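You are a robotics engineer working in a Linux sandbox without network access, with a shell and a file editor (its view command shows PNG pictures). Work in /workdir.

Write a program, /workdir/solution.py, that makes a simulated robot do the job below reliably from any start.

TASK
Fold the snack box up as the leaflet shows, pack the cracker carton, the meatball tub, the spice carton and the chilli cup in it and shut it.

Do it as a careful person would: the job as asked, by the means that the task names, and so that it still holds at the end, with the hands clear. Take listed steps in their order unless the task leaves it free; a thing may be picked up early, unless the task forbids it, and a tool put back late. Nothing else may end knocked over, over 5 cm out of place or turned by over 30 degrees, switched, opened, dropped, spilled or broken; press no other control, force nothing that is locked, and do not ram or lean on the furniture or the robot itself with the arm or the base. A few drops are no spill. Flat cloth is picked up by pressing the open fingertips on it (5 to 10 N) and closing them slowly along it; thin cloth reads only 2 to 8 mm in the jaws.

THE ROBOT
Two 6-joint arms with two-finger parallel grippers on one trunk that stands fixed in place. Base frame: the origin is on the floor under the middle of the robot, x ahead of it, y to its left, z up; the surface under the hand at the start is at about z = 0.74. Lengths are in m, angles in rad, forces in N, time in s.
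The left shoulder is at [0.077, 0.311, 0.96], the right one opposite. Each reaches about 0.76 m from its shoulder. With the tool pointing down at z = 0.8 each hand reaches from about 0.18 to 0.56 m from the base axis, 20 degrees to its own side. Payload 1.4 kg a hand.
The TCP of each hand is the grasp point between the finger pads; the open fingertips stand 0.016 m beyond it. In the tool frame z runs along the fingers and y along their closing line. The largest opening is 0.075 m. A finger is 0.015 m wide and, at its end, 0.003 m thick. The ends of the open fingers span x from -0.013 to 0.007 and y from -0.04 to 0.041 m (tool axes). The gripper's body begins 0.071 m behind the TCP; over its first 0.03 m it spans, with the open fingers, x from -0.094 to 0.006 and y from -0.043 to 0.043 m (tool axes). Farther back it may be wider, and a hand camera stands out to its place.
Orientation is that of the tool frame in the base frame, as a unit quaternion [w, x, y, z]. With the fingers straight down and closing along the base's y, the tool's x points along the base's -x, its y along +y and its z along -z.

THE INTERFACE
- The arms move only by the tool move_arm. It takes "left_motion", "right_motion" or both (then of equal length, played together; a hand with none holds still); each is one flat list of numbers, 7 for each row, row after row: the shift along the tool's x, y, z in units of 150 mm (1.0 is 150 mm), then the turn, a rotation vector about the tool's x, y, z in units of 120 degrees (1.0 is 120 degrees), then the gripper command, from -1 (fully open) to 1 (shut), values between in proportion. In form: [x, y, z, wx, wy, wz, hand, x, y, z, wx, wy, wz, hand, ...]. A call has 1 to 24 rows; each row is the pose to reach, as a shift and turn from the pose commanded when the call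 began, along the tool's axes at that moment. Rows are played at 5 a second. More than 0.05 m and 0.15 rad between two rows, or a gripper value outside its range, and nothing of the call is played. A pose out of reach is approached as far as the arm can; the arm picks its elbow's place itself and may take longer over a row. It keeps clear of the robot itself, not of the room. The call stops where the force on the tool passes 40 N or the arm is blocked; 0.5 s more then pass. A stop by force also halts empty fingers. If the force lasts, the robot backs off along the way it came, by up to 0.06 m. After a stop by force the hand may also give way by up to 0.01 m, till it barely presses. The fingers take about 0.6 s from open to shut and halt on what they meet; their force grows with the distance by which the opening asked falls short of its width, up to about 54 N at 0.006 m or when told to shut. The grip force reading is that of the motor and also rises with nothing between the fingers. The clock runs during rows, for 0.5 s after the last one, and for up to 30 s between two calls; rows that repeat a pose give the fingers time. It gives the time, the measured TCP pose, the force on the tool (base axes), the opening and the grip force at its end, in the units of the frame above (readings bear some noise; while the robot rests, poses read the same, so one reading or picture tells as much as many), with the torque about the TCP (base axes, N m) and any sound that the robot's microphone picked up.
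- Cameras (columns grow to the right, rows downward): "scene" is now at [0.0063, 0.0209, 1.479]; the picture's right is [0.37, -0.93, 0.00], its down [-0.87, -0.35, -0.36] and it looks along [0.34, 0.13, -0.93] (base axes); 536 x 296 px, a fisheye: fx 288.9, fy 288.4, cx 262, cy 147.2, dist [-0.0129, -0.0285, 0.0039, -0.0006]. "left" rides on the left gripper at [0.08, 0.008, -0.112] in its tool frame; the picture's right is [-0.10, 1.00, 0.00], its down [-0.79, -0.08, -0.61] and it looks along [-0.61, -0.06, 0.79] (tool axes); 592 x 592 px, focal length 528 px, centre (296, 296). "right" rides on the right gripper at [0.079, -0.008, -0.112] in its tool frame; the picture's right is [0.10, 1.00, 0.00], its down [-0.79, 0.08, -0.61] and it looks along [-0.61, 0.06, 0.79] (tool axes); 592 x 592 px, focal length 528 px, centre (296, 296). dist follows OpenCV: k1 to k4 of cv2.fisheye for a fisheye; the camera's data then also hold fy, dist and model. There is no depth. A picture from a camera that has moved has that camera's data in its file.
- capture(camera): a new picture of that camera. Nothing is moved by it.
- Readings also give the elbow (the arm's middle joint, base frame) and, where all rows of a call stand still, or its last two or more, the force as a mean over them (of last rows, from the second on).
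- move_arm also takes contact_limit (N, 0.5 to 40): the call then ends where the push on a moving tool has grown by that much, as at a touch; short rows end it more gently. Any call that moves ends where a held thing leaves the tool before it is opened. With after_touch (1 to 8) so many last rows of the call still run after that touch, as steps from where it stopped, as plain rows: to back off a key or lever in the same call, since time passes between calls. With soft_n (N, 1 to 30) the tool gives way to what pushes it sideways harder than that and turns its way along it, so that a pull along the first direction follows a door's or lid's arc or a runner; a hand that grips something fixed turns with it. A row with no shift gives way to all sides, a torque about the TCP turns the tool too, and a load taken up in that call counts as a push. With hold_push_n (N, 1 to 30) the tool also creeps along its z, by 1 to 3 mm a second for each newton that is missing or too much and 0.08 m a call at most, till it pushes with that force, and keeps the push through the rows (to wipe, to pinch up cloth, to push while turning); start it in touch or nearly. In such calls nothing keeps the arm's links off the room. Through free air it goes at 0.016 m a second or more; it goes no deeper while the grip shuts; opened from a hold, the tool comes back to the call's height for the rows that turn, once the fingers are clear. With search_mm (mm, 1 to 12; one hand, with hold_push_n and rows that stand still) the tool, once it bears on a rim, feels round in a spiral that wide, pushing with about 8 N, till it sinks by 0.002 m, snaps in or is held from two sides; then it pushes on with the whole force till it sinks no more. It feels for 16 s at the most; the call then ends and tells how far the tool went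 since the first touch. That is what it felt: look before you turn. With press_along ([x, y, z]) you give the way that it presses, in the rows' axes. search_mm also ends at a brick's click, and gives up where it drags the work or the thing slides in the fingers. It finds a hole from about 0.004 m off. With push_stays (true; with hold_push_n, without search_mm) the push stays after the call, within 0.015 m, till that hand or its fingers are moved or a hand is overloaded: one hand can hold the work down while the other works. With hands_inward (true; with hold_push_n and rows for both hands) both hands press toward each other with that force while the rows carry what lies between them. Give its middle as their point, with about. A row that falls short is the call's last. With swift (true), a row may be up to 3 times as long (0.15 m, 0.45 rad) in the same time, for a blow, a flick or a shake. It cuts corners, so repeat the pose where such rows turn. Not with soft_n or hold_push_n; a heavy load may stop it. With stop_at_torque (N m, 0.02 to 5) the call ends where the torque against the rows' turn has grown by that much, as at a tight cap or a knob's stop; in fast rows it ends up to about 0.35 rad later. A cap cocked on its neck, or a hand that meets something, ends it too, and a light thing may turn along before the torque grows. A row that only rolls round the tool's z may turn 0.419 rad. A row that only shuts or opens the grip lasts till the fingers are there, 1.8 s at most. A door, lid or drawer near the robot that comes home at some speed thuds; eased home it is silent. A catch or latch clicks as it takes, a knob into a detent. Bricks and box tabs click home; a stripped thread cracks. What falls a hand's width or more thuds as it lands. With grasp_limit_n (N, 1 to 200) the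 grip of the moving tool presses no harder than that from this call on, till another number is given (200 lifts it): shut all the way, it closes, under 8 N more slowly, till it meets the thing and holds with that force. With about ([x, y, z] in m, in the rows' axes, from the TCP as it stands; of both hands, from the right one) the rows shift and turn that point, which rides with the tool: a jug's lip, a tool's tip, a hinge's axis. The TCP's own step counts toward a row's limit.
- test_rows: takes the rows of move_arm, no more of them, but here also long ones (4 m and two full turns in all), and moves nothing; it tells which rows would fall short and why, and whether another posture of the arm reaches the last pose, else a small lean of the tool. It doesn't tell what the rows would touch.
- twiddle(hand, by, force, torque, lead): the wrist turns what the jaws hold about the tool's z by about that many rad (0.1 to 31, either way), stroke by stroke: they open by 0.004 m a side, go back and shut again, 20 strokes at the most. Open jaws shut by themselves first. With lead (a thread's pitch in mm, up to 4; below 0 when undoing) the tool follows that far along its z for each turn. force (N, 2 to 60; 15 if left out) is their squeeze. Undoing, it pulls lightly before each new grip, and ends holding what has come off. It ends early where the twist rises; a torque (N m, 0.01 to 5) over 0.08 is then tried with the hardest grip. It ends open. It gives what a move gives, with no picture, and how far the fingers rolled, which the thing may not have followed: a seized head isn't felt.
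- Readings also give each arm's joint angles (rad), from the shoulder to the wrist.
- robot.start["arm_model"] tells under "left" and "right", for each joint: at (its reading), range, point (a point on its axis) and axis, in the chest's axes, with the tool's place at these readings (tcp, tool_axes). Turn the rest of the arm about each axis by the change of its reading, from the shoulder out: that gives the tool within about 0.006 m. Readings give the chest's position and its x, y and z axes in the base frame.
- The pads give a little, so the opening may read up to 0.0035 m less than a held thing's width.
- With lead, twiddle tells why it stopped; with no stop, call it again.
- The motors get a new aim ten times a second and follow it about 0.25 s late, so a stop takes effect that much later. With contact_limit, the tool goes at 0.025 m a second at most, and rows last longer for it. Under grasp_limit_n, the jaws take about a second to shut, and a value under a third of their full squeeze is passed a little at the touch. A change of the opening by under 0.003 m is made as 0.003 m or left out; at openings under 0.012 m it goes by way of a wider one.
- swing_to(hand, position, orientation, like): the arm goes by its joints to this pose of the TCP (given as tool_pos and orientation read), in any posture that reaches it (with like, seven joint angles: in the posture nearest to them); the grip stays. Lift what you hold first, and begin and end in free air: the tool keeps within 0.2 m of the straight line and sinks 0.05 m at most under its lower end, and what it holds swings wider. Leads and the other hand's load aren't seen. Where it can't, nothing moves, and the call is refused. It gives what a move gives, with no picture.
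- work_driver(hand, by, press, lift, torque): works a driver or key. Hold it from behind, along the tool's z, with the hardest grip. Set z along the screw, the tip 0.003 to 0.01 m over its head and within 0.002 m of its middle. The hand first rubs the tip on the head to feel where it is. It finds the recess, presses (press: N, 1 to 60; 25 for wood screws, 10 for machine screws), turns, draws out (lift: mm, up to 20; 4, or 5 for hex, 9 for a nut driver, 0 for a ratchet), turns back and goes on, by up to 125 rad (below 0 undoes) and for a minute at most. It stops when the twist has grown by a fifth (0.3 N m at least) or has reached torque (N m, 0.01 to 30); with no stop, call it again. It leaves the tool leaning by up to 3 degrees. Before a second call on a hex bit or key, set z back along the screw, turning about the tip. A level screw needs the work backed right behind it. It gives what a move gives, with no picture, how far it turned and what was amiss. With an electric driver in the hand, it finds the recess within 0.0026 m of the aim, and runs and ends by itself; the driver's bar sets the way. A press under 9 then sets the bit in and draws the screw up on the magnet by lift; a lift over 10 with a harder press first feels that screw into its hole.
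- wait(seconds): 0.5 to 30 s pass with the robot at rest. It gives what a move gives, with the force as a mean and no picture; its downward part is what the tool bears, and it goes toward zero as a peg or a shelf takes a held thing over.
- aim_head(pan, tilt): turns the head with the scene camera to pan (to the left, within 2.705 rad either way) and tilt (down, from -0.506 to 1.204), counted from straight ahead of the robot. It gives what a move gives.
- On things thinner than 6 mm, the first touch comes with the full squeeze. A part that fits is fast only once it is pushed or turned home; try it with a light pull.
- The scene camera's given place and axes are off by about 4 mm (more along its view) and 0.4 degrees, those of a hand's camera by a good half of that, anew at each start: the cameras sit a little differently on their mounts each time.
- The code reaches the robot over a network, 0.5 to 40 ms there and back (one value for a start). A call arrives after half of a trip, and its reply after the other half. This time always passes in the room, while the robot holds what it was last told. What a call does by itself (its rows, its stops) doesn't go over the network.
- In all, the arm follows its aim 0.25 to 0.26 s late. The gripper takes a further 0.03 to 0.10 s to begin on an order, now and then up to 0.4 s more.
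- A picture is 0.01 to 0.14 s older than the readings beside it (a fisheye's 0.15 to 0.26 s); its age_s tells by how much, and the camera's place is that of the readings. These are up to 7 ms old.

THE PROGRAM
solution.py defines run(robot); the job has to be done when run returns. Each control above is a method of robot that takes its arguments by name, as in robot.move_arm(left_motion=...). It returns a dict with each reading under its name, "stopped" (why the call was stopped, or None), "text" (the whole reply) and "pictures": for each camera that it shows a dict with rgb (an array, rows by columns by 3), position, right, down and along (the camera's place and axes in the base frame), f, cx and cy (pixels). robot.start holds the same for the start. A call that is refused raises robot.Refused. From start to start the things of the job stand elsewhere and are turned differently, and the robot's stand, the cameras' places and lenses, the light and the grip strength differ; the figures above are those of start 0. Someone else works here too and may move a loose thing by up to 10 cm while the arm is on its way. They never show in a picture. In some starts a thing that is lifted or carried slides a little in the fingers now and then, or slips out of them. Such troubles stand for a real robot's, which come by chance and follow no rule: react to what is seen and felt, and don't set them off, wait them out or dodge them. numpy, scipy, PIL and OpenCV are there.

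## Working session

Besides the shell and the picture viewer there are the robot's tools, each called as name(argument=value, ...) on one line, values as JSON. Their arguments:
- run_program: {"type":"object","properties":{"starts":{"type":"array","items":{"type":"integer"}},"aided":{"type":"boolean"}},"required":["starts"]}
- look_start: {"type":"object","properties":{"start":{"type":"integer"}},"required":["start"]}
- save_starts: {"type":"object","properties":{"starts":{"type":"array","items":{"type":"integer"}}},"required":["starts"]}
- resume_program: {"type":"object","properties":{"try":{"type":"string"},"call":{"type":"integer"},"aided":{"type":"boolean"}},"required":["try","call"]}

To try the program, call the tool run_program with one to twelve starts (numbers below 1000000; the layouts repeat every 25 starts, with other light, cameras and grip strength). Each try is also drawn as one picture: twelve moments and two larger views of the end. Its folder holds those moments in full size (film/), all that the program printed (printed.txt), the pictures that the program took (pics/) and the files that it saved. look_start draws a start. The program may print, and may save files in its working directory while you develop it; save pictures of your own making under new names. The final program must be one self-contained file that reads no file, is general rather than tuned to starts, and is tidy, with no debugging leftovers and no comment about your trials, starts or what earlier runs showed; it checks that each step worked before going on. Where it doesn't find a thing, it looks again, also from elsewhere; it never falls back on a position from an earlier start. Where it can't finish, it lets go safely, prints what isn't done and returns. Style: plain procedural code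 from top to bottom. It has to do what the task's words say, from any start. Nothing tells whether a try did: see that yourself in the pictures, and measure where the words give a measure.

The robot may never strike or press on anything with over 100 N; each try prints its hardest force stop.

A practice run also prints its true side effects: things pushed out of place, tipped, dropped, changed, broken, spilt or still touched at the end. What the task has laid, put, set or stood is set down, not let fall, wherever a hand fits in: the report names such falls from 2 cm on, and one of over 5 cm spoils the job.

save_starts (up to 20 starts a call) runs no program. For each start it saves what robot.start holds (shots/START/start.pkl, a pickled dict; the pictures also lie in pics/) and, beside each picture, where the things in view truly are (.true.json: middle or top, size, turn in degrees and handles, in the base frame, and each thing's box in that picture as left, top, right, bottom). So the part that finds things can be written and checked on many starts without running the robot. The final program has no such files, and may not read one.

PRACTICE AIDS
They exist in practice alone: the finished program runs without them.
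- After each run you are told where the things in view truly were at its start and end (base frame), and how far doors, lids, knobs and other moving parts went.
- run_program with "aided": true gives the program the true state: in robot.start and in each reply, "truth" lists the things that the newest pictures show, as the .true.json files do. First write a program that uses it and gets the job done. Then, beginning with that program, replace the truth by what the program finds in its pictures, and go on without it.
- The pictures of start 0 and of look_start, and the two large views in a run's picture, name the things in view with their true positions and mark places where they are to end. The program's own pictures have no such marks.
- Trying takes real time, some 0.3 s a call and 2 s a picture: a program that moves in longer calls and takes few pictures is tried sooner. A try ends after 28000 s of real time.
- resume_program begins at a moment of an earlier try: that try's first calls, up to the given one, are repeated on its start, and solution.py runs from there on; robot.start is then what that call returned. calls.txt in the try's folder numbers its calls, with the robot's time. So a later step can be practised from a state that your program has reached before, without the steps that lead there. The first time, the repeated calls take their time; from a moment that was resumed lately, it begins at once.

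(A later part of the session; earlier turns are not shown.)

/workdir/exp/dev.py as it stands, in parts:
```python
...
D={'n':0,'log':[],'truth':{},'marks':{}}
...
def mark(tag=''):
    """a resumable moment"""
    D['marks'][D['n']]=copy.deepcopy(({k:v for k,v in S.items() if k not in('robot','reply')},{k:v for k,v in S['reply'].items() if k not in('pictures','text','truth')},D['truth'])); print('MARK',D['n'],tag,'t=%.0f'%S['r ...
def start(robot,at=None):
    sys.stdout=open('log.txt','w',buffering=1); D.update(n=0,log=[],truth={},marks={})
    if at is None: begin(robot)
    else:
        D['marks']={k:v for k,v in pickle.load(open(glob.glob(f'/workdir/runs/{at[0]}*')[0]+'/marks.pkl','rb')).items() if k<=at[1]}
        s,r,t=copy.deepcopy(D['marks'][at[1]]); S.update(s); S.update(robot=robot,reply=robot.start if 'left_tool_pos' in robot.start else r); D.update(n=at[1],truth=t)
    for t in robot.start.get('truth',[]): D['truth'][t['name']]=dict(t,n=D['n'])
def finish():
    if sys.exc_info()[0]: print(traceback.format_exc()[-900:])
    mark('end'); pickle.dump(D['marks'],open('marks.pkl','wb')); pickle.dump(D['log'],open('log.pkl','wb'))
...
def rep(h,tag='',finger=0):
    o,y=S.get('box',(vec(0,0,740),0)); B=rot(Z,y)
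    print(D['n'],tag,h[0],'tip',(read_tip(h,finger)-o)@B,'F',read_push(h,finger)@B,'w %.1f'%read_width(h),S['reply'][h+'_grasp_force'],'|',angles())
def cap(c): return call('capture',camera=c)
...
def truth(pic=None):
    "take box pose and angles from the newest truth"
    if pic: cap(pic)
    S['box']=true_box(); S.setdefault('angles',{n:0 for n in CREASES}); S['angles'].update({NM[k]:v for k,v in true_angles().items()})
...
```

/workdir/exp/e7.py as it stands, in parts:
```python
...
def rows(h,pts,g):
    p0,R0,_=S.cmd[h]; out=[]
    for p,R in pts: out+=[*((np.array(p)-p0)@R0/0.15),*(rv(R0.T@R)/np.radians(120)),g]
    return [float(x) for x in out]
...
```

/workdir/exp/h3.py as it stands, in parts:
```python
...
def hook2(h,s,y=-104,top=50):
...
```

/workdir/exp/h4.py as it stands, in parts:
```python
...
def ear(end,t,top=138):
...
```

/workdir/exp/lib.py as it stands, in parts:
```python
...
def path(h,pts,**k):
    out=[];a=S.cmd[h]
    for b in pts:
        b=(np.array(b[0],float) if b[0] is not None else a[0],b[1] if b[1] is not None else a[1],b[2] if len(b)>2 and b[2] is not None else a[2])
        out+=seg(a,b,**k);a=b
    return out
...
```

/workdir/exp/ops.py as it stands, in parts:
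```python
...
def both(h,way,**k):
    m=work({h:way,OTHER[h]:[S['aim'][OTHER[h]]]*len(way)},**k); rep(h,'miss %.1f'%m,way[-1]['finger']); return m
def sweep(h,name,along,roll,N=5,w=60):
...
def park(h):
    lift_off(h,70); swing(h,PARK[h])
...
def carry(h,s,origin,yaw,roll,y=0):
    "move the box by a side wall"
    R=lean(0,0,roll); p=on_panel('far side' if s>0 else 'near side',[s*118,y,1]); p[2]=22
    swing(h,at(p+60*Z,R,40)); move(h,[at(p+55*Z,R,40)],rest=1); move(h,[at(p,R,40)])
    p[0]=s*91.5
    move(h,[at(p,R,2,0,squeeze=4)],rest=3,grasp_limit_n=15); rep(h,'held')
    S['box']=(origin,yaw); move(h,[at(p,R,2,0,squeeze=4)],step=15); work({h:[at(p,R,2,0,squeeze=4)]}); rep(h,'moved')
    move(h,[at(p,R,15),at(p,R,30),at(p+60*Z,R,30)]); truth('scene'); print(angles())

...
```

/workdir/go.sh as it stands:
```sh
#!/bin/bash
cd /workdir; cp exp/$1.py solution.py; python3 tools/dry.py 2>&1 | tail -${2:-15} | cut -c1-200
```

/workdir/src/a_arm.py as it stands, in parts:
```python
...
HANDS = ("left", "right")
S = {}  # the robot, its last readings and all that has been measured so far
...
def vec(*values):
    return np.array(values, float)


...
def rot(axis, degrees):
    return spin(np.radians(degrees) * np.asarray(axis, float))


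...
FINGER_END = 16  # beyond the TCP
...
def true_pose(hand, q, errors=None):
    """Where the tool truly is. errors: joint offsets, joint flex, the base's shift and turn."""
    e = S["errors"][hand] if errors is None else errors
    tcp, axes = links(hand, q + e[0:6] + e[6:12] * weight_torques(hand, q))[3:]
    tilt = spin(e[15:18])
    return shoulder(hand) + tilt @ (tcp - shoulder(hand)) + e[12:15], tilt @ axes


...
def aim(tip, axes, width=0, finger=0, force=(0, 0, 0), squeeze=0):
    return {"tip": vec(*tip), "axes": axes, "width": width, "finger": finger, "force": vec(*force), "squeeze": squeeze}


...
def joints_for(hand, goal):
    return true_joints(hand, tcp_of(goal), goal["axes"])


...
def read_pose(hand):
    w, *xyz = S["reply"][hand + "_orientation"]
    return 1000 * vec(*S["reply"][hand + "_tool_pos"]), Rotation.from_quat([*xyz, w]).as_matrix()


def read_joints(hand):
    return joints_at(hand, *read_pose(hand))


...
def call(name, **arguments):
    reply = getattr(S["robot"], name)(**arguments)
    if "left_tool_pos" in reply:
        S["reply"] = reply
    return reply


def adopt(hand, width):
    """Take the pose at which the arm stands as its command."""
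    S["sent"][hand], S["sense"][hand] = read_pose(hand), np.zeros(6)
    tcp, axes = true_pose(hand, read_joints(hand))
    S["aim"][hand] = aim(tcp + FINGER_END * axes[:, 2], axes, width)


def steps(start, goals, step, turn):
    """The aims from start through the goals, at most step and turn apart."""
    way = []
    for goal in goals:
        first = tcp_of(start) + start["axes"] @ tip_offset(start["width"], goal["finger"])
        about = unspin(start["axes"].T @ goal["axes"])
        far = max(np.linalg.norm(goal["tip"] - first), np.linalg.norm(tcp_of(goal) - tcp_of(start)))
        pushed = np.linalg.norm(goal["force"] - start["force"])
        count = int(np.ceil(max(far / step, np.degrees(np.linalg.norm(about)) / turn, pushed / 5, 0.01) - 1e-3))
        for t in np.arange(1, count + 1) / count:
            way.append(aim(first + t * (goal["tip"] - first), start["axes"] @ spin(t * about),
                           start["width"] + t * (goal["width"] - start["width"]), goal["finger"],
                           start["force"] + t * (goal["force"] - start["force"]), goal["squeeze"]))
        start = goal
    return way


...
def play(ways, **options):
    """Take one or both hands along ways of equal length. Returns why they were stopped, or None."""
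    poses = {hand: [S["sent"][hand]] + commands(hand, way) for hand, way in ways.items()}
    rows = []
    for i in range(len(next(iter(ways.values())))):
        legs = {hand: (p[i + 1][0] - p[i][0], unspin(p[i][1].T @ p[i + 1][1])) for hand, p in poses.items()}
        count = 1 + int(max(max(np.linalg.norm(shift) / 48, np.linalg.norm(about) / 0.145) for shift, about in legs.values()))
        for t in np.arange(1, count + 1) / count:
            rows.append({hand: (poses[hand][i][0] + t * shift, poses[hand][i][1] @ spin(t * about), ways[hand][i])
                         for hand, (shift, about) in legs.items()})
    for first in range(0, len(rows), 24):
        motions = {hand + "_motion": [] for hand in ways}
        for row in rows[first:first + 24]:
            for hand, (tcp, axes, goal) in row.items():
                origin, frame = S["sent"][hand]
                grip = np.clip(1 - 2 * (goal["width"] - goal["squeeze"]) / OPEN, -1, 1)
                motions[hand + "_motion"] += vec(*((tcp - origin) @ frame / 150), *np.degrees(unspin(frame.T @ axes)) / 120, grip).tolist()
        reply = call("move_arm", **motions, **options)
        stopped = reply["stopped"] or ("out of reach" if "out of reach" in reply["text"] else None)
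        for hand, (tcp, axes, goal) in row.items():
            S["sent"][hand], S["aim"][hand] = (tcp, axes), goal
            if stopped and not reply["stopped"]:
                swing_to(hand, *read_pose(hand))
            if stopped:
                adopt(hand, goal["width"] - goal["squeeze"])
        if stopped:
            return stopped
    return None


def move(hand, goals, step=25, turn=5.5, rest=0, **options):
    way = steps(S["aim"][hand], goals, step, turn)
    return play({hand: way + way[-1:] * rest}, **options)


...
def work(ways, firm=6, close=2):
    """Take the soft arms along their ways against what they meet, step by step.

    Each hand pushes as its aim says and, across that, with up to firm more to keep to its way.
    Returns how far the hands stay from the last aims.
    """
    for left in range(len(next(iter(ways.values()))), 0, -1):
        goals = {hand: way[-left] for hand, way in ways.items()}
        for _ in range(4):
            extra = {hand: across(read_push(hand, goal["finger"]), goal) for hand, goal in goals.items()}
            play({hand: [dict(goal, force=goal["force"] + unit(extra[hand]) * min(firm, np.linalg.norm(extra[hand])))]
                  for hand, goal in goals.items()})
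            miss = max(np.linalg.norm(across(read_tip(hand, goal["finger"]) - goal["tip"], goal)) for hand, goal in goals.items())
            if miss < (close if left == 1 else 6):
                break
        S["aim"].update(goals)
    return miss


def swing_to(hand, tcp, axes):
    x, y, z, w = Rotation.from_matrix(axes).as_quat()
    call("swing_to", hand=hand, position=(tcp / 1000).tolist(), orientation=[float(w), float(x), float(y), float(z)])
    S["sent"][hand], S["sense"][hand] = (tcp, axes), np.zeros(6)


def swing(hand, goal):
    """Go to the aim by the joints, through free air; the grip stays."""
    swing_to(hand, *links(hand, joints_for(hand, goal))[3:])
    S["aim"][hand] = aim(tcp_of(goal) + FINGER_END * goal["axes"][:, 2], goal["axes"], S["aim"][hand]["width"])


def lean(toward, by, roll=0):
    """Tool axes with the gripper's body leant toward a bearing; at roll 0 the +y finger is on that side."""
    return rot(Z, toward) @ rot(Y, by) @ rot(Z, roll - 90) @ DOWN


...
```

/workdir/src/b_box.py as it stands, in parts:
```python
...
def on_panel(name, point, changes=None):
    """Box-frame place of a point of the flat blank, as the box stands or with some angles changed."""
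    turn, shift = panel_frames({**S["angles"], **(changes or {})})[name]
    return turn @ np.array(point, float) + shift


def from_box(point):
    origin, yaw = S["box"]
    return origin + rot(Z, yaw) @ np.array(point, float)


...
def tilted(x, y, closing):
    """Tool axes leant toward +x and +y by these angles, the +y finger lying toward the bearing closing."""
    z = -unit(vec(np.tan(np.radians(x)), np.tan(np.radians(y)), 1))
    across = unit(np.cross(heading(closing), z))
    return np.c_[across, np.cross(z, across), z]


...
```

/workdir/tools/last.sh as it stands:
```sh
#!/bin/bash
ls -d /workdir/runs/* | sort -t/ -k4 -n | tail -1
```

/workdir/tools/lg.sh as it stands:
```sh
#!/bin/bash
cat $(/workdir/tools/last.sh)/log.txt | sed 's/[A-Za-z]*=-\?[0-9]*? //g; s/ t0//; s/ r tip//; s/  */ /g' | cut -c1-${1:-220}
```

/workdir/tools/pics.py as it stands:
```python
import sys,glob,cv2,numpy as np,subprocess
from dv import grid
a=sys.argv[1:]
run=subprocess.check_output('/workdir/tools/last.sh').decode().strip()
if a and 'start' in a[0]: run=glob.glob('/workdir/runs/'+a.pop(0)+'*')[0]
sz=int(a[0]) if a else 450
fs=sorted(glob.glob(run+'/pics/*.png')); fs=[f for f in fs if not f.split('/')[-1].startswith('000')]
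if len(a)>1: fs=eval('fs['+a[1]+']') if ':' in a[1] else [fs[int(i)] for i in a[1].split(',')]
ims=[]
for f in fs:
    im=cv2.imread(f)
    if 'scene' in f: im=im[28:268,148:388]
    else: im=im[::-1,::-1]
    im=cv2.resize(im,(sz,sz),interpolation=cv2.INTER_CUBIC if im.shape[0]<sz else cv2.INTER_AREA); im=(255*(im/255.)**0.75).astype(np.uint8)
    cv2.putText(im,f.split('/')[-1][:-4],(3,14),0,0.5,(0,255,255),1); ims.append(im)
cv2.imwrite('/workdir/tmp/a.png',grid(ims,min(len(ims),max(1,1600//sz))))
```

```bash
cd /workdir; tools/lg.sh
```

```text
131 held [-93.3 0.2 21.4] F [ 0.3 -0.3 0.1] w 22.9 0.1 | Sn=22 Sf=74 Ebn=-3 Ebf=-1 L=1 LF=1 Wf=1 box 355 -99 8 y25 t2
133 moved [-90.7 0.4 21.2] F [-0.1 -0. 0.6] w 0.0 11.5 | Sn=22 Sf=74 Ebn=-3 Ebf=-1 FW=1 L=1 LF=1 box 355 -99 8 y25 t2
Sn=22 Sf=74 Ebn=-3 Ebf=-1 FW=1 L=1 LF=1 box 355 -99 8 y25 t2
FAIL it found no way there; nothing moved
MARK 135 end t=161
```

View /workdir/runs/057_start4/film.png

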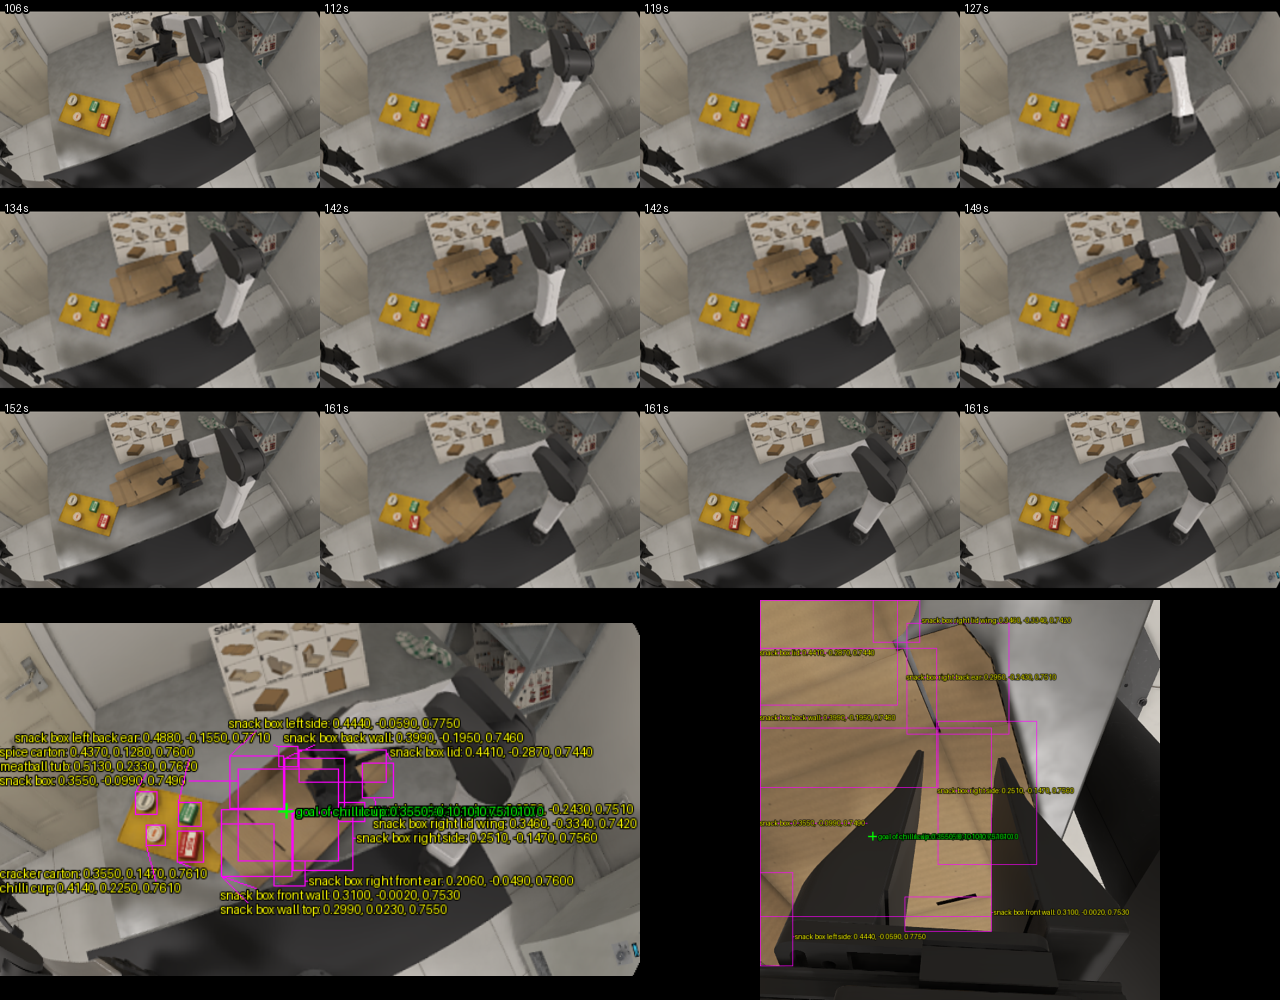

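```bash
cd /workdir; sed -n '84,112p' runs/057_start4/calls.txt | cut -c1-110; echo; sed -n '84,112p' runs/056_start4/calls.txt | cut -c1-110; ls runs/057_start4/film
```

```text
84 105.9 s move_arm
85 105.9 s capture
86 107.4 s swing_to
87 107.4 s swing_to
88 108.6 s move_arm
89 110.3 s move_arm
90 111.7 s move_arm
91 113.0 s move_arm
92 113.8 s move_arm
93 114.5 s move_arm
94 115.3 s move_arm
95 116.0 s move_arm
96 119.4 s move_arm
97 120.8 s move_arm
98 121.7 s move_arm
99 122.7 s move_arm
100 124.1 s move_arm
101 125.5 s move_arm
102 126.6 s move_arm
103 127.6 s move_arm
104 130.1 s move_arm
105 131.9 s move_arm
106 132.8 s move_arm
107 134.0 s move_arm
108 134.8 s move_arm
109 135.5 s move_arm
110 136.2 s move_arm
111 137.0 s move_arm
112 137.8 s move_arm

84 105.9 s move_arm
85 105.9 s capture
86 107.4 s swing_to
87 109.2 s swing_to
88 110.3 s move_arm
89 112.1 s move_arm
90 113.5 s move_arm
91 114.8 s move_arm
92 115.6 s move_arm
93 116.3 s move_arm
94 117.0 s move_arm
95 117.8 s move_arm
96 121.2 s move_arm
97 122.5 s move_arm
98 123.5 s move_arm
99 124.4 s move_arm
100 125.8 s move_arm
101 127.1 s move_arm
102 128.3 s move_arm
103 129.2 s move_arm
104 131.8 s move_arm
105 133.6 s move_arm
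106 134.5 s move_arm
107 135.7 s move_arm
108 136.4 s move_arm
109 137.2 s move_arm
110 137.9 s move_arm
111 138.7 s move_arm
112 139.4 s move_arm
00_106s.png
01_112s.png
02_119s.png
03_127s.png
04_134s.png
05_142s.png
06_142s.png
07_149s.png
08_152s.png
09_161s.png
10_161s.png
11_161s.png
```

```bash
cd /workdir; python3 - <<'EOF'
s=open('src/a_arm.py').read()
i=s.index('def swing_to(hand'); j=s.index('def lean(')
s=s[:i]+'''def swing(hand, *goals):
    """Go through free air by the joints; the grip stays."""
    q, way, now = joints_for(hand, S["aim"][hand]), [], S["aim"][hand]
    for goal in goals:
        first, q = q, joints_for(hand, goal)
        count = 1 + int(np.linalg.norm((q - first) * vec(1.4, 1.4, 1.2, 1, 1, 1)) / 0.14)
        for t in np.arange(1, count + 1) / count:
            tcp, axes = true_pose(hand, first + t * (q - first))
            way.append(aim(tcp + FINGER_END * axes[:, 2], axes, now["width"], squeeze=now["squeeze"]))
    return play({hand: way})


'''+s[j:]
s=s.replace('''                swing_to(hand, *read_pose(hand))
''','''                call("swing_to", hand=hand, position=reply[hand + "_tool_pos"], orientation=reply[hand + "_orientation"])
''')
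open('src/a_arm.py','w').write(s)
EOF
cat > exp/h5.py <<'EOF'
import sys; sys.path.insert(0,'/workdir/exp')
from h3 import *
from h4 import *
def run(robot):
    start(robot,('055',85)); h='right'
    try:
        hook2(h,-1); mark('hooked')
        sweep(h,'near side',30,180); park('left'); truth('scene'); mark('near up')
        carry(h,-1,vec(375,-235,740),0,180)
        ear('near',1); mark('ear'); ear('far',1); mark('ears'); cap('right')
    except Exception as e: print('FAIL',e)
    finally: finish()
EOF
sed -i 's/now,175/now,158/; s/now,170/now,155/; s/86,180/86,160/' exp/h4.py; ./go.sh h5 12
```

```text
(no output)
```

resume_program(try="055_start4", call=85, aided=true)

```text
start 4: the program ran to its end; ended at 244 s after 79 calls; force stops 0; side effects: none; picture: runs/058_start4/film.png
truly, at the start (base frame, m): snack box middle [0.392, -0.187, 0.741], turned -180.0 degrees; cracker carton middle [0.344, 0.103, 0.761], turned 144.0 degrees; snack box inside top [0.392, -0.189, 0.743], turned -180.0 degrees; meatball tub middle [0.513, 0.233, 0.762], turned 144.0 degrees; spice carton middle [0.437, 0.128, 0.76], turned 144.0 degrees; chilli cup middle [0.414, 0.225, 0.761], turned 144.0 degrees; snack box right front ear middle [0.275, -0.08, 0.741], turned to -0.0 degrees (shut 90.0, open 0.0); snack box right side middle [0.275, -0.187, 0.741], turned to 0.0 degrees (shut 90.0, open 0.0); goods board middle [0.426, 0.173, 0.746], turned 144.0 degrees; snack box front wall middle [0.391, -0.081, 0.741], turned to -0.0 degrees (shut 90.0, open 0.0); snack box wall top middle [0.391, -0.053, 0.741], turned to -0.0 degrees (shut 90.0, open 0.0); snack box inner wall middle [0.391, -0.025, 0.741], turned to -0.0 degrees (shut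 90.0, open 0.0); snack box right back ear middle [0.276, -0.293, 0.741], turned to 0.0 degrees (shut 90.0, open 0.0); snack box back wall middle [0.392, -0.293, 0.741], turned to -0.0 degrees (shut 90.0, open 0.0); snack box left front ear middle [0.507, -0.079, 0.741], turned to -0.0 degrees (shut 90.0, open 0.0); snack box left side middle [0.508, -0.186, 0.741], turned to 0.0 degrees (shut 90.0, open 0.0)
truly, at the end (base frame, m): snack box middle [0.382, -0.233, 0.742], turned -179.0 degrees; cracker carton middle [0.344, 0.103, 0.761], turned 144.0 degrees; snack box inside top [0.382, -0.234, 0.743], turned -179.0 degrees; meatball tub middle [0.513, 0.233, 0.762], turned 144.0 degrees; spice carton middle [0.437, 0.128, 0.76], turned 144.0 degrees; chilli cup middle [0.414, 0.225, 0.761], turned 144.0 degrees; snack box left front ear middle [0.453, -0.144, 0.773], turned to 69.6 degrees (shut 90.0, open 0.0); snack box front wall middle [0.381, -0.126, 0.742], turned to 0.0 degrees (shut 90.0, open 0.0); snack box left side middle [0.48, -0.232, 0.765], turned to 74.3 degrees (shut 90.0, open 0.0); snack box wall top middle [0.381, -0.098, 0.742], turned to -0.0 degrees (shut 90.0, open 0.0); snack box inner wall middle [0.38, -0.071, 0.742], turned to 0.0 degrees (shut 90.0, open 0.0); snack box right front ear middle [0.307, -0.145, 0.774], turned to 69.7 degrees (shut 90.0, open 0.0); snack box right side middle [0.282, -0.234, 0.765], turned to 70.7 degrees (shut 90.0, open 0.0); snack box back wall middle [0.383, -0.339, 0.742], turned to -0.0 degrees (shut 90.0, open 0.0); snack box leaflet middle [0.697, -0.283, 0.873], turned -101.0 degrees; snack box lid middle [0.384, -0.44, 0.741], turned to 0.0 degrees (shut 90.0, open 0.0)
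truly, parts that move: snack box right front ear turns from 90 (shut) to 0 (open) degrees: -0 at the start, -0.4 to 69.7 on the way, 69.7 at the end; snack box right side turns from 90 (shut) to 0 (open) degrees: 0 at the start, 0 to 134.3 on the way, 70.7 at the end; snack box front wall turns from 90 (shut) to 0 (open) degrees: -0 at the start, -0.2 to 1 on the way, 0 at the end; snack box wall top turns from 90 (shut) to 0 (open) degrees: -0 at the start, -0.1 to 0.2 on the way, -0 at the end; snack box inner wall turns from 90 (shut) to 0 (open) degrees: -0 at the start, -0 to 0.3 on the way, 0 at the end; snack box right back ear turns from 90 (shut) to 0 (open) degrees: 0 at the start, -2.4 to 2.8 on the way, -0.4 at the end; snack box back wall turns from 90 (shut) to 0 (open) degrees: -0 at the start, -2.3 to 0.3 on the way, -0 at the end; snack box left front ear turns from 90 (shut) to 0 (open) degrees: -0 at the start, -1.5 to 137.2 on the way, 69.6 at the end
```

```bash
cd /workdir; tools/lg.sh
```

```text
89 hold l tip [41.3 56.3 2.2] F [ 0.7 -0.7 -11.7] w 0.0 33.2 | Sf=75 Efn=1 Eff=-1 box 418 -236 0 y0
91 down [-147.2 -103.8 -0.6] F [-0.1 -0.2 -0.7] w 65.8 0.0 | Sf=75 Eff=-1 box 418 -236 0 y0
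92 in [-136.5 -105.1 0.3] F [ 1.8 0.2 -4.6] w 66.0 1.0 | Sf=75 Eff=-1 box 418 -236 0 y0
93 shut [ -82.4 -108.1 1.7] F [ -0.3 0.2 -11.2] w 57.0 4.7 | Sn=1 Sf=75 Eff=-1 Ebn=3 box 418 -236 0 y0
94 hook [ -92.8 -107.7 1.3] F [ 0.3 -0.1 -11.4] w 44.2 14.8 | Sn=2 Sf=75 Eff=-1 Ebn=2 box 419 -236 1 y1
95 hook [ -95. -107.1 -1.4] F [-0.6 -0.6 -7.8] w 42.4 20.8 | Sf=75 Eff=-1 box 419 -236 0 y1
96 6 [ -94.7 -107.3 -1.2] F [ -0.3 -0.2 -10.6] w 42.4 19.7 | Sn=5 Sf=75 Eff=-1 box 419 -236 1 y1
97 12 [ -94.3 -106.5 -0.3] F [-0.3 -0.3 -5.9] w 42.4 20.3 | Sn=11 Sf=75 Eff=-1 box 419 -236 0 y1
98 25 [ -93.7 -106.7 0.7] F [-0.1 -0.2 -1.2] w 42.4 19.4 | Sn=24 Sf=75 Eff=-1 Ebn=-1 box 419 -236 1 y1
99 40 [ -93.3 -106.4 2.6] F [-0.2 -0.4 -1.7] w 42.4 19.5 | Sn=39 Sf=75 Eff=-1 Ebn=-2 BW=-2 L=1 box 419 -236 1 y1
100 50 [ -93. -106.2 3. ] F [-0.2 -0.4 -1.5] w 42.4 20.1 | Sn=49 Sf=75 Eff=-1 Ebn=-2 BW=-2 L=2 box 419 -236 1 y1
101 light [ -93.1 -106.3 4. ] F [-0.3 0. -0.5] w 42.4 19.7 | Sn=50 Sf=75 Eff=-1 Ebn=-2 BW=-2 L=2 box 419 -236 1 y1 t1
rest Sn=23 Sf=75 Efn=1 Eff=-1 FW=1 box 418 -235 0 y1
MARK 102 hooked t=136
105 edge [-130.3 -31.4 7.5] F [ 4.6 0.5 -1. ] w 60.9 2.6 | Sn=23 Sf=75 Efn=1 Eff=-1 Ebf=-1 FW=1 box 421 -234 0 y1
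111 miss 3.4 [-111.3 -31.6 29.8] F [3. 0.3 2.2] w 60.7 1.3 | Sn=49 Sf=75 Efn=1 Eff=-1 Ebf=-1 FW=1 box 430 -238 1 y1
 >> 120 stopped in row 1 (left hand): the arm was blocked (hand on something outside); the commanded pose is now the measured one
120 miss 8.0 [-68.2 -28. 26.8] F [0. 0. 0.] w 60.4 0.0 | Sn=90 Sf=75 Eff=-1 Ebf=-1 box 445 -243 1 y-2
rest Sn=73 Sf=75 Eff=-1 box 459 -249 1 y-6
MARK 125 near up t=164
130 held [-87.6 -1.3 19.1] F [-1.3 0.7 3. ] w 21.6 0.4 | Sn=74 Sf=75 Eff=-1 Ebf=-1 box 463 -249 1 y-7
133 moved [-89.9 -1. 21.9] F [-2.7 1.4 5.4] w 2.5 17.8 | Sn=89 Sf=75 Eff=-1 Ebf=-1 box 376 -233 1 y0 t1
Sn=73 Sf=75 Eff=-1 Ebf=-1 Wf=1 box 380 -233 1 y-1
139 hold l tip [ 64.6 174.1 -0.1] F [ 0.5 -1.1 -11.7] w 0.0 33.3 | Sn=73 Sf=75 Eff=-1 Ebf=-1 box 380 -233 1 y-1
141 pinch [-95.9 119.5 21.3] F [-3.5 0.4 4.9] w 2.5 43.2 | Sn=72 Sf=75 Eff=-1 Ebf=-1 box 381 -233 1 y-1
142 45 [-61.1 105.8 23.8] F [-0.8 0.4 3. ] w 2.4 27.2 | Sn=86 Sf=75 Eff=-1 Ebf=-1 box 381 -233 1 y-1
143 90 [-49.6 76.9 25.6] F [-0.9 -0.1 4.3] w 2.4 26.9 | Sn=85 Sf=75 Eff=-1 Ebf=-1 box 381 -233 1 y-1
144 138 [-63.6 46.2 25.1] F [-1.2 -0.9 5.4] w 2.4 26.5 | Sn=85 Sf=75 Eff=-1 Ebf=-1 BW=-1 box 381 -233 1 y-1
145 back [-49.2 79.1 25.4] F [-0.9 0.3 3.8] w 2.4 27.2 | Sn=85 Sf=75 Eff=-1 Ebf=-1 BW=-1 box 383 -234 1 y0
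rest Sn=71 Sf=75 Efn=70 Eff=-1 Ebf=-1 box 381 -233 1 y0
MARK 149 ear t=212
153 hold l tip [-80. 174.9 3.1] F [ 4.7 -6.3 -20.6] w 0.0 33.3 | Sn=71 Sf=75 Efn=70 Eff=-1 Ebf=-1 box 381 -234 1 y0
155 pinch [100. 118.7 26.7] F [-0.1 0.5 -0.2] w 2.4 46.3 | Sn=71 Sf=74 Efn=70 Eff=-2 Ebf=-1 box 381 -234 1 y0
156 45 [ 65.3 106.6 28.8] F [-0.1 0.4 -0.3] w 2.4 27.6 | Sn=71 Sf=86 Efn=70 Eff=44 Ebf=-1 box 382 -234 1 y0
157 90 [53.9 78.3 30.5] F [-0.2 0.1 -0.6] w 2.4 27.2 | Sn=71 Sf=86 Efn=70 Eff=89 Ebf=-1 box 382 -234 1 y0
158 138 [66.9 47.1 29.5] F [-0.2 0. 0.1] w 2.4 27.1 | Sn=71 Sf=86 Efn=70 Eff=137 Ebf=-1 box 382 -234 1 y0
159 back [54.3 80.1 30.3] F [-0.3 0.3 -0.4] w 2.4 27.6 | Sn=71 Sf=86 Efn=70 Eff=84 Ebf=-1 box 382 -233 1 y0
rest Sn=71 Sf=74 Efn=70 Ebf=-1 box 382 -233 1 y1
MARK 163 ears t=244
MARK 164 end t=244
```

```bash
cd /workdir; python3 - <<'EOF'
s=open('src/a_arm.py').read()
i=s.index('def adopt('); j=s.index('def steps(')
s=s[:i]+'''def adopt(hand, width):
    """Make the pose at which the arm stands its command."""
    S["sent"][hand], S["sense"][hand] = read_pose(hand), np.zeros(6)
    tcp, axes = true_pose(hand, read_joints(hand))
    S["aim"][hand] = aim(tcp + FINGER_END * axes[:, 2], axes, width)
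    try:
        call("swing_to", hand=hand, position=S["reply"][hand + "_tool_pos"], orientation=S["reply"][hand + "_orientation"])
    except S["robot"].Refused:
        pass


'''+s[j:]
s=s.replace('''            if stopped and not reply["stopped"]:
                call("swing_to", hand=hand, position=reply[hand + "_tool_pos"], orientation=reply[hand + "_orientation"])
''','')
open('src/a_arm.py','w').write(s)
EOF
cat > exp/h6.py <<'EOF'
import sys; sys.path.insert(0,'/workdir/exp')
from ops import *
def wallgrip(s,y,ly,closing,a,w=2,sq=4,F=(0,0,0),z=25,up=0):
    R=rot(Y,s*(90-a))@tilted(0,ly,closing); p=on_panel('far side' if s>0 else 'near side',(s*(90.5+z),y,1),{('far side' if s>0 else 'near side'):a})
    return at(p+up*Z,R,w,0,F,sq)
def iw(fw,wt,w_,ly,w,u=172,x=0,lx=-30,F=0,off=1):
    ch={'front wall':fw,'wall top':wt,'inner wall':w_}
    p=on_panel('inner wall',(x,u,-off),ch); n=on_panel('inner wall',(x,u,1-off),ch)-p
    return at(p,tilted(lx,ly,90),w,-1,F*n)
def run(robot):
    start(robot,('058',163)); h='right'; l='left'
    try:
        for k in HANDS: adopt(k,S['aim'][k]['width'])
        a=S['angles']['far side']; G=lambda a,**k:wallgrip(1,-50,-22,0,a,**k)
        swing(h,G(80,w=30,sq=0,up=45)); move(h,[G(80,w=30,sq=0,up=40),G(80,w=30,sq=0)])
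        move(h,[G(80)],rest=3,grasp_limit_n=40); rep(h,'pinch')
        g=G(80); piv=from_box([0,-324,0]); T=rot(rot(Z,S['box'][1])@X,4.5)
        move(h,[dict(g,tip=piv+T@(g['tip']-piv)+6*Z,axes=T@g['axes'])],step=10); truth(); cap('scene'); rep(h,'lifted')
        S['box']=(vec(*S['box'][0][:2],740),S['box'][1]); print({k:np.round(np.array(D['truth'][k]['centre'])*1000) for k in D['truth'] if 'inner' in k or 'front wall' in k})
        R=tilted(-30,42,90)
        swing(l,at([0,215,60],R,0)); move(l,[at([0,205,15],R,0),at([0,200,3],R,0),at([0,168,3],R,0)],step=10); rep(l,'under'); cap('left')
        move(h,[g,G(86,F=(0,0,-14))],step=10); rep(h,'down'); mark('under')
        for P in ([(25,0,0,40,0),(45,0,0,38,0),(65,0,0,35,0)],[(80,0,0,32,0),(90,5,0,30,0)],[(90,30,10,25,10),(90,60,20,20,25)],[(90,90,25,10,35)],[(90,90,50,5,35)],[(90,90,70,0,30)],[(90,90,90,0,25)]):
            both(l,steps(S['aim'][l],[iw(*p) for p in P],14,8),close=4); cap('left')
        mark('rolled'); cap('scene')
    except Exception as e: print('FAIL',e); raise
    finally: finish()
EOF
./go.sh h6 12
```

```text
(no output)
```

resume_program(try="058_start4", call=163, aided=true)

```text
start 4: the program ran to its end; ended at 289 s after 49 calls; force stops 0; side effects: snack box left side is still touched; snack box left back ear is still touched; picture: runs/059_start4/film.png
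truly, at the start (base frame, m): snack box middle [0.392, -0.187, 0.741], turned -180.0 degrees; cracker carton middle [0.344, 0.103, 0.761], turned 144.0 degrees; snack box inside top [0.392, -0.189, 0.743], turned -180.0 degrees; meatball tub middle [0.513, 0.233, 0.762], turned 144.0 degrees; spice carton middle [0.437, 0.128, 0.76], turned 144.0 degrees; chilli cup middle [0.414, 0.225, 0.761], turned 144.0 degrees; snack box right front ear middle [0.275, -0.08, 0.741], turned to -0.0 degrees (shut 90.0, open 0.0); snack box right side middle [0.275, -0.187, 0.741], turned to 0.0 degrees (shut 90.0, open 0.0); goods board middle [0.426, 0.173, 0.746], turned 144.0 degrees; snack box front wall middle [0.391, -0.081, 0.741], turned to -0.0 degrees (shut 90.0, open 0.0); snack box wall top middle [0.391, -0.053, 0.741], turned to -0.0 degrees (shut 90.0, open 0.0); snack box inner wall middle [0.391, -0.025, 0.741], turned to -0.0 degrees (shut 90.0, open 0.0); snack box right back ear middle [0.276, -0.293, 0.741], turned to 0.0 degrees (shut 90.0, open 0.0); snack box back wall middle [0.392, -0.293, 0.741], turned to -0.0 degrees (shut 90.0, open 0.0); snack box left front ear middle [0.507, -0.079, 0.741], turned to -0.0 degrees (shut 90.0, open 0.0); snack box left side middle [0.508, -0.186, 0.741], turned to 0.0 degrees (shut 90.0, open 0.0)
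truly, at the end (base frame, m): snack box middle [0.377, -0.235, 0.741], turned -179.0 degrees; snack box inside top [0.377, -0.236, 0.743], turned -179.0 degrees; meatball tub middle [0.513, 0.233, 0.762], turned 144.0 degrees; chilli cup middle [0.414, 0.225, 0.761], turned 144.0 degrees; snack box front wall middle [0.375, -0.128, 0.744], turned to 6.0 degrees (shut 90.0, open 0.0); snack box left back ear middle [0.472, -0.339, 0.766], turned to -0.7 degrees (shut 90.0, open 0.0); snack box wall top middle [0.375, -0.101, 0.748], turned to 17.3 degrees (shut 90.0, open 0.0); snack box left side middle [0.47, -0.233, 0.766], turned to 85.0 degrees (shut 90.0, open 0.0); snack box right front ear middle [0.302, -0.147, 0.774], turned to 69.6 degrees (shut 90.0, open 0.0); snack box left front ear middle [0.442, -0.145, 0.768], turned to 69.6 degrees (shut 90.0, open 0.0); snack box inner wall middle [0.374, -0.076, 0.758], turned to -0.9 degrees (shut 90.0, open 0.0); snack box back wall middle [0.378, -0.341, 0.742], turned to 0.0 degrees (shut 90.0, open 0.0); snack box right side middle [0.277, -0.236, 0.765], turned to 70.7 degrees (shut 90.0, open 0.0); snack box left lid wing middle [0.485, -0.443, 0.742], turned to 0.9 degrees (shut 90.0, open 0.0); snack box lid middle [0.38, -0.442, 0.742], turned to -0.0 degrees (shut 90.0, open 0.0); snack box leaflet middle [0.697, -0.283, 0.873], turned -101.0 degrees
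truly, parts that move: snack box right front ear turns from 90 (shut) to 0 (open) degrees: -0 at the start, -0.4 to 137.4 on the way, 69.6 at the end; snack box right side turns from 90 (shut) to 0 (open) degrees: 0 at the start, 0 to 134.3 on the way, 70.7 at the end; snack box front wall turns from 90 (shut) to 0 (open) degrees: -0 at the start, -0.2 to 27.1 on the way, 6 at the end; snack box wall top turns from 90 (shut) to 0 (open) degrees: -0 at the start, -0.1 to 31.8 on the way, 17.3 at the end; snack box inner wall turns from 90 (shut) to 0 (open) degrees: -0 at the start, -0.9 to 13.3 on the way, -0.9 at the end; snack box right back ear turns from 90 (shut) to 0 (open) degrees: 0 at the start, -2.4 to 2.8 on the way, -0.4 at the end; snack box back wall turns from 90 (shut) to 0 (open) degrees: -0 at the start, -2.3 to 0.9 on the way, 0 at the end; snack box left front ear turns from 90 (shut) to 0 (open) degrees: -0 at the start, -1.5 to 137.2 on the way, 69.6 at the end
```

```bash
cd /workdir; tools/lg.sh
```

```text
168 pinch [ 93.6 -49.2 25.2] F [ 0.6 0.3 -0.4] w 2.1 51.9 | Sn=71 Sf=79 Efn=70 Ebf=-1 Wf=1 box 380 -233 1 y1
170 lifted [ 95.9 -53.4 49.5] F [0.2 0.2 0.7] w 2.1 52.2 | Sn=71 Sf=76 Efn=70 Ebf=-1 BW=1 L=1 Wf=1 box 380 -234 22 y1 t5
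{'snack box front wall': array([ 378., -128., 770.]), 'snack box inner wall': array([380., -71., 742.])}
172 under l tip [ 1.2 171.5 2.8] F [ 1. -2.3 -2.3] w 0.0 34.1 | Sn=71 Sf=76 Efn=70 Ebf=-1 BW=1 L=1 Wf=1 box 381 -235 22 y1 t5
174 down [ 94.2 -53.3 21.8] F [ -0.2 0.3 -13.4] w 2.1 51.6 | Sf=87 Efn=70 Eff=70 Ebf=-1 FW=10 WT=5 IW=4 Wf=1 box 381 -235 2 y1 t1
MARK 174 under t=262
188 miss 3.1 l tip [ -1. 120.7 83.6] F [ 0.1 -0.1 0.1] w 0.0 33.3 | Sn=71 Sf=85 Efn=70 Eff=70 Ebf=-1 FW=7 WT=17 IW=-1 Wf=1 box 377 -235 0 y1
193 miss 3.4 l tip [-1.4 81.5 92.4] F [-0.1 -0.1 -0.1] w 0.0 33.4 | Sn=71 Sf=85 Efn=70 Eff=70 Ebf=-1 FW=7 WT=17 IW=-1 Wf=1 box 377 -234 0 y1
198 miss 3.2 l tip [-1.5 43.6 63.3] F [-0.5 0.7 0.8] w 25.0 0.0 | Sn=71 Sf=85 Efn=70 Eff=70 Ebf=-1 FW=7 WT=17 IW=-1 Wf=1 box 377 -234 0 y1
201 miss 3.0 l tip [-1.4 42.4 38.4] F [0.1 0.1 0. ] w 34.9 0.0 | Sn=71 Sf=85 Efn=70 Eff=70 Ebf=-1 FW=7 WT=17 IW=-1 Wf=1 box 377 -234 0 y1
204 miss 3.0 l tip [-1.6 51.2 26.1] F [-0.1 0.1 0.2] w 34.9 0.0 | Sn=71 Sf=85 Efn=70 Eff=70 Ebf=-1 FW=7 WT=17 IW=-1 Wf=1 box 377 -234 0 y1
206 miss 3.1 l tip [-0.6 61.9 20.1] F [-0.5 0.4 0.8] w 30.0 0.1 | Sn=71 Sf=85 Efn=70 Eff=70 Ebf=-1 FW=7 WT=17 IW=-1 Wf=1 box 377 -234 0 y1
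210 miss 3.0 l tip [-2.7 71.6 16. ] F [-0.3 0.4 0.5] w 25.0 0.1 | Sn=71 Sf=85 Efn=70 Eff=70 Ebf=-1 FW=6 WT=17 IW=-1 Wf=1 box 377 -234 0 y1
MARK 211 rolled t=288
MARK 212 end t=288
```

```bash
cd /workdir; python3 - <<'EOF'
s=open('exp/h6.py').read()
s=s[:s.index('def run')]+'''def fw(a,ly,r=42,x=0,lx=-30):
    return at(on_panel('front wall',(x,81.5+r,-3),{'front wall':a}),tilted(lx,ly,90),0)
def run(robot):
    start(robot,('059',174)); h='right'; l='left'
    try:
        G=lambda a,**k:wallgrip(1,-50,-22,0,a,**k)
        move(h,[G(70,F=(0,0,-14))],step=10); rep(h,'down')
        R=tilted(-30,42,90)
        both(l,steps(S['aim'][l],[at([0,130,5],R,0)],14,8),close=4); cap('left')
        for P in ([fw(25,42),fw(50,40)],[fw(70,38)],[fw(90,35)]):
            both(l,steps(S['aim'][l],P,14,8),close=3); cap('left')
        move(h,[G(88,F=(0,0,-14))],step=10); rep(h,'up')
        for P in ([(90,0,0,30,0,150),(90,5,0,30,0,165)],[(90,30,10,25,10,165)],[(90,60,20,20,25,165)],[(90,90,25,10,35,165)],[(90,90,50,5,35,168)],[(90,90,70,0,30,170)],[(90,90,90,0,25,172)]):
            both(l,steps(S['aim'][l],[iw(*p,off=3) for p in P],14,8),close=4); cap('left')
        mark('rolled'); cap('scene')
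    except Exception as e: print('FAIL',e); raise
    finally: finish()
'''
open('exp/h6.py','w').write(s)
EOF
./go.sh h6 12
```

```text
(no output)
```

resume_program(try="059_start4", call=174, aided=true)

```text
start 4: the program ran to its end; ended at 331 s after 95 calls; force stops 2, the hardest at 43 N; side effects: snack box left side is still touched; snack box left back ear is still touched; picture: runs/060_start4/film.png
truly, at the start (base frame, m): snack box middle [0.392, -0.187, 0.741], turned -180.0 degrees; cracker carton middle [0.344, 0.103, 0.761], turned 144.0 degrees; snack box inside top [0.392, -0.189, 0.743], turned -180.0 degrees; meatball tub middle [0.513, 0.233, 0.762], turned 144.0 degrees; spice carton middle [0.437, 0.128, 0.76], turned 144.0 degrees; chilli cup middle [0.414, 0.225, 0.761], turned 144.0 degrees; snack box right front ear middle [0.275, -0.08, 0.741], turned to -0.0 degrees (shut 90.0, open 0.0); snack box right side middle [0.275, -0.187, 0.741], turned to 0.0 degrees (shut 90.0, open 0.0); goods board middle [0.426, 0.173, 0.746], turned 144.0 degrees; snack box front wall middle [0.391, -0.081, 0.741], turned to -0.0 degrees (shut 90.0, open 0.0); snack box wall top middle [0.391, -0.053, 0.741], turned to -0.0 degrees (shut 90.0, open 0.0); snack box inner wall middle [0.391, -0.025, 0.741], turned to -0.0 degrees (shut 90.0, open 0.0); snack box right back ear middle [0.276, -0.293, 0.741], turned to 0.0 degrees (shut 90.0, open 0.0); snack box back wall middle [0.392, -0.293, 0.741], turned to -0.0 degrees (shut 90.0, open 0.0); snack box left front ear middle [0.507, -0.079, 0.741], turned to -0.0 degrees (shut 90.0, open 0.0); snack box left side middle [0.508, -0.186, 0.741], turned to 0.0 degrees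 (shut 90.0, open 0.0)
truly, at the end (base frame, m): snack box middle [0.384, -0.238, 0.743], turned -179.0 degrees; snack box inside top [0.384, -0.24, 0.744], turned -179.0 degrees; meatball tub middle [0.513, 0.233, 0.762], turned 144.0 degrees; chilli cup middle [0.414, 0.225, 0.761], turned 144.0 degrees; snack box front wall middle [0.382, -0.132, 0.744], turned to -0.1 degrees (shut 90.0, open 0.0); snack box left back ear middle [0.478, -0.343, 0.766], turned to 0.3 degrees (shut 90.0, open 0.0); snack box wall top middle [0.381, -0.105, 0.747], turned to 44.6 degrees (shut 90.0, open 0.0); snack box left side middle [0.476, -0.237, 0.767], turned to 88.8 degrees (shut 90.0, open 0.0); snack box right front ear middle [0.309, -0.152, 0.776], turned to 69.7 degrees (shut 90.0, open 0.0); snack box inner wall middle [0.381, -0.09, 0.769], turned to 11.0 degrees (shut 90.0, open 0.0); snack box left front ear middle [0.447, -0.149, 0.769], turned to 69.7 degrees (shut 90.0, open 0.0); snack box back wall middle [0.386, -0.345, 0.741], turned to 0.8 degrees (shut 90.0, open 0.0); snack box right side middle [0.284, -0.241, 0.766], turned to 70.7 degrees (shut 90.0, open 0.0); snack box left lid wing middle [0.494, -0.447, 0.742], turned to 0.9 degrees (shut 90.0, open 0.0); snack box lid middle [0.389, -0.446, 0.742], turned to -0.0 degrees (shut 90.0, open 0.0); snack box leaflet middle [0.697, -0.283, 0.873], turned -101.0 degrees
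truly, parts that move: snack box right front ear turns from 90 (shut) to 0 (open) degrees: -0 at the start, -0 to 72.2 on the way, 69.7 at the end; snack box right side turns from 90 (shut) to 0 (open) degrees: 0 at the start, 0 to 70.7 on the way, 70.7 at the end; snack box front wall turns from 90 (shut) to 0 (open) degrees: -0 at the start, -0.1 to 10.2 on the way, -0.1 at the end; snack box wall top turns from 90 (shut) to 0 (open) degrees: -0 at the start, -0 to 92.7 on the way, 44.6 at the end; snack box inner wall turns from 90 (shut) to 0 (open) degrees: -0 at the start, -0 to 26.5 on the way, 11 at the end; snack box right back ear turns from 90 (shut) to 0 (open) degrees: 0 at the start, 0 to 0 on the way, 0 at the end; snack box back wall turns from 90 (shut) to 0 (open) degrees: -0 at the start, -0.1 to 1 on the way, 0.8 at the end; snack box left front ear turns from 90 (shut) to 0 (open) degrees: -0 at the start, -0 to 70 on the way, 69.7 at the end
```

```bash
cd /workdir; tools/lg.sh; cd tools; python3 pics.py
```

```text
175 down [102.1 -51.8 19.3] F [ -0.2 0.1 -12.9] w 2.1 52.1 | Sn=71 Sf=71 Efn=70 Eff=70 FW=10 WT=5 IW=4 box 381 -235 2 y1 t1
 >> 184 stopped in row 1 (left hand): the force on the tool passed its limit at 43 N (the readings are from after the stop); the commanded pose is now the measured one
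 >> 188 stopped in row 1 (left hand): the force on the tool passed its limit at 41 N (the readings are from after the stop); the commanded pose is now the measured one
191 miss 41.8 l tip [ 0.7 171.7 1.8] F [ 10.6 -22.8 -23.4] w 0.0 33.4 | Sn=71 Sf=71 Efn=70 Eff=70 FW=8 WT=4 IW=4 box 382 -237 1 y1
204 miss 65.0 l tip [ 1.2 170.6 3.4] F [ 5.4 -17.5 -12.9] w 0.0 33.7 | Sn=71 Sf=71 Efn=70 Eff=70 FW=6 WT=7 IW=6 box 382 -239 0 y1
213 miss 76.3 l tip [ 0.2 167.4 3.9] F [ 3.3 -16.7 -8.6] w 0.0 33.0 | Sn=71 Sf=71 Efn=70 Eff=70 FW=3 WT=9 IW=8 box 382 -242 0 y1
222 miss 89.3 l tip [ 0.5 165.9 4.1] F [ 2.7 -16.7 -7. ] w 0.0 33.0 | Sn=71 Sf=71 Efn=70 Eff=70 WT=12 IW=12 box 383 -243 0 y1
224 up [ 96.9 -72.7 21.3] F [ 0.4 4.2 -15.9] w 2.2 52.1 | Sn=71 Sf=91 Efn=70 Eff=69 FW=2 WT=11 IW=11 box 385 -262 0 y4
 >> 225 stopped in row 1 (left hand): the arm was blocked; the commanded pose is now the measured one
242 miss 5.9 l tip [ 1.5 78.5 87.9] F [-0.1 0.3 0.3] w 0.0 33.3 | Sn=71 Sf=89 Efn=70 Eff=70 WT=45 IW=11 BW=1 box 386 -241 1 y1 t1
248 miss 5.1 l tip [-1.3 65.3 77.3] F [-0. 0.1 0.3] w 10.0 0.0 | Sn=71 Sf=89 Efn=70 Eff=70 WT=45 IW=11 BW=1 Wf=1 box 386 -240 2 y1 t1
254 miss 4.5 l tip [-2.1 48.6 63.6] F [ 0.3 -0.3 -0.3] w 25.0 0.2 | Sn=71 Sf=89 Efn=70 Eff=70 WT=45 IW=11 BW=1 Wf=1 box 385 -240 2 y1 t1
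260 miss 5.5 l tip [ 0.5 53.5 42. ] F [ 0.4 -0.6 -0.9] w 34.9 0.1 | Sn=71 Sf=89 Efn=70 Eff=70 WT=45 IW=11 BW=1 Wf=1 box 385 -239 2 y1 t1
262 miss 3.3 l tip [ 0.9 52. 27.5] F [-0.1 0.1 0.3] w 34.9 0.1 | Sn=71 Sf=89 Efn=70 Eff=70 WT=45 IW=11 BW=1 box 385 -239 2 y1 t1
264 miss 3.8 l tip [-0.4 58.8 24.6] F [ 0.2 0.1 -0.2] w 30.0 0.1 | Sn=71 Sf=89 Efn=70 Eff=70 WT=45 IW=11 BW=1 box 384 -239 2 y1 t1
267 miss 3.3 l tip [-0.7 68.2 17.7] F [0.2 0.1 0.1] w 25.0 0.1 | Sn=71 Sf=89 Efn=70 Eff=70 WT=45 IW=11 BW=1 box 384 -238 2 y1 t1
MARK 268 rolled t=331
MARK 269 end t=331
```

```bash
cd /workdir; python3 - <<'EOF'
s=open('src/a_arm.py').read()
s=s.replace('''        S["aim"].update(goals)
    return miss''','''        S["aim"].update(goals)
        if miss > 14:
            break
    return miss''')
open('src/a_arm.py','w').write(s)
s=open('exp/h6.py').read()
s=s[:s.index('def run')]+'''def run(robot):
    start(robot,('059',174)); h='right'; l='left'
    try:
        G=lambda a,**k:wallgrip(1,-50,-22,0,a,**k)
        move(h,[G(70,F=(0,0,-14))],step=10); rep(h,'down')
        def go(P,**k):
            m=both(l,steps(S['aim'][l],P,14,8),close=4,**k); cap('left')
            if m>14: raise Exception('stuck')
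        T=lambda y,z,ly:at([0,y,z],tilted(-30,ly,90),0)
        go([T(164,18,42),T(151,35,42)]); go([T(131,55,40)]); go([T(113,68,36)]); go([T(95,74,33)]); go([T(75,76,30)]); mark('fw')
        move(h,[G(88,F=(0,0,-14))],step=10); rep(h,'up')
        for P in ([(90,35,25,25,0,168)],[(90,55,35,20,15,168)],[(90,75,42,15,30,168)],[(90,90,50,8,40,170)],[(90,90,70,0,30,172)],[(90,90,90,0,25,172)]):
            go([iw(*p,off=3) for p in P],firm=8)
        mark('rolled'); cap('scene')
    except Exception as e: print('FAIL',e)
    finally: finish()
'''
open('exp/h6.py','w').write(s)
EOF
./go.sh h6 12
```

```text
(no output)
```

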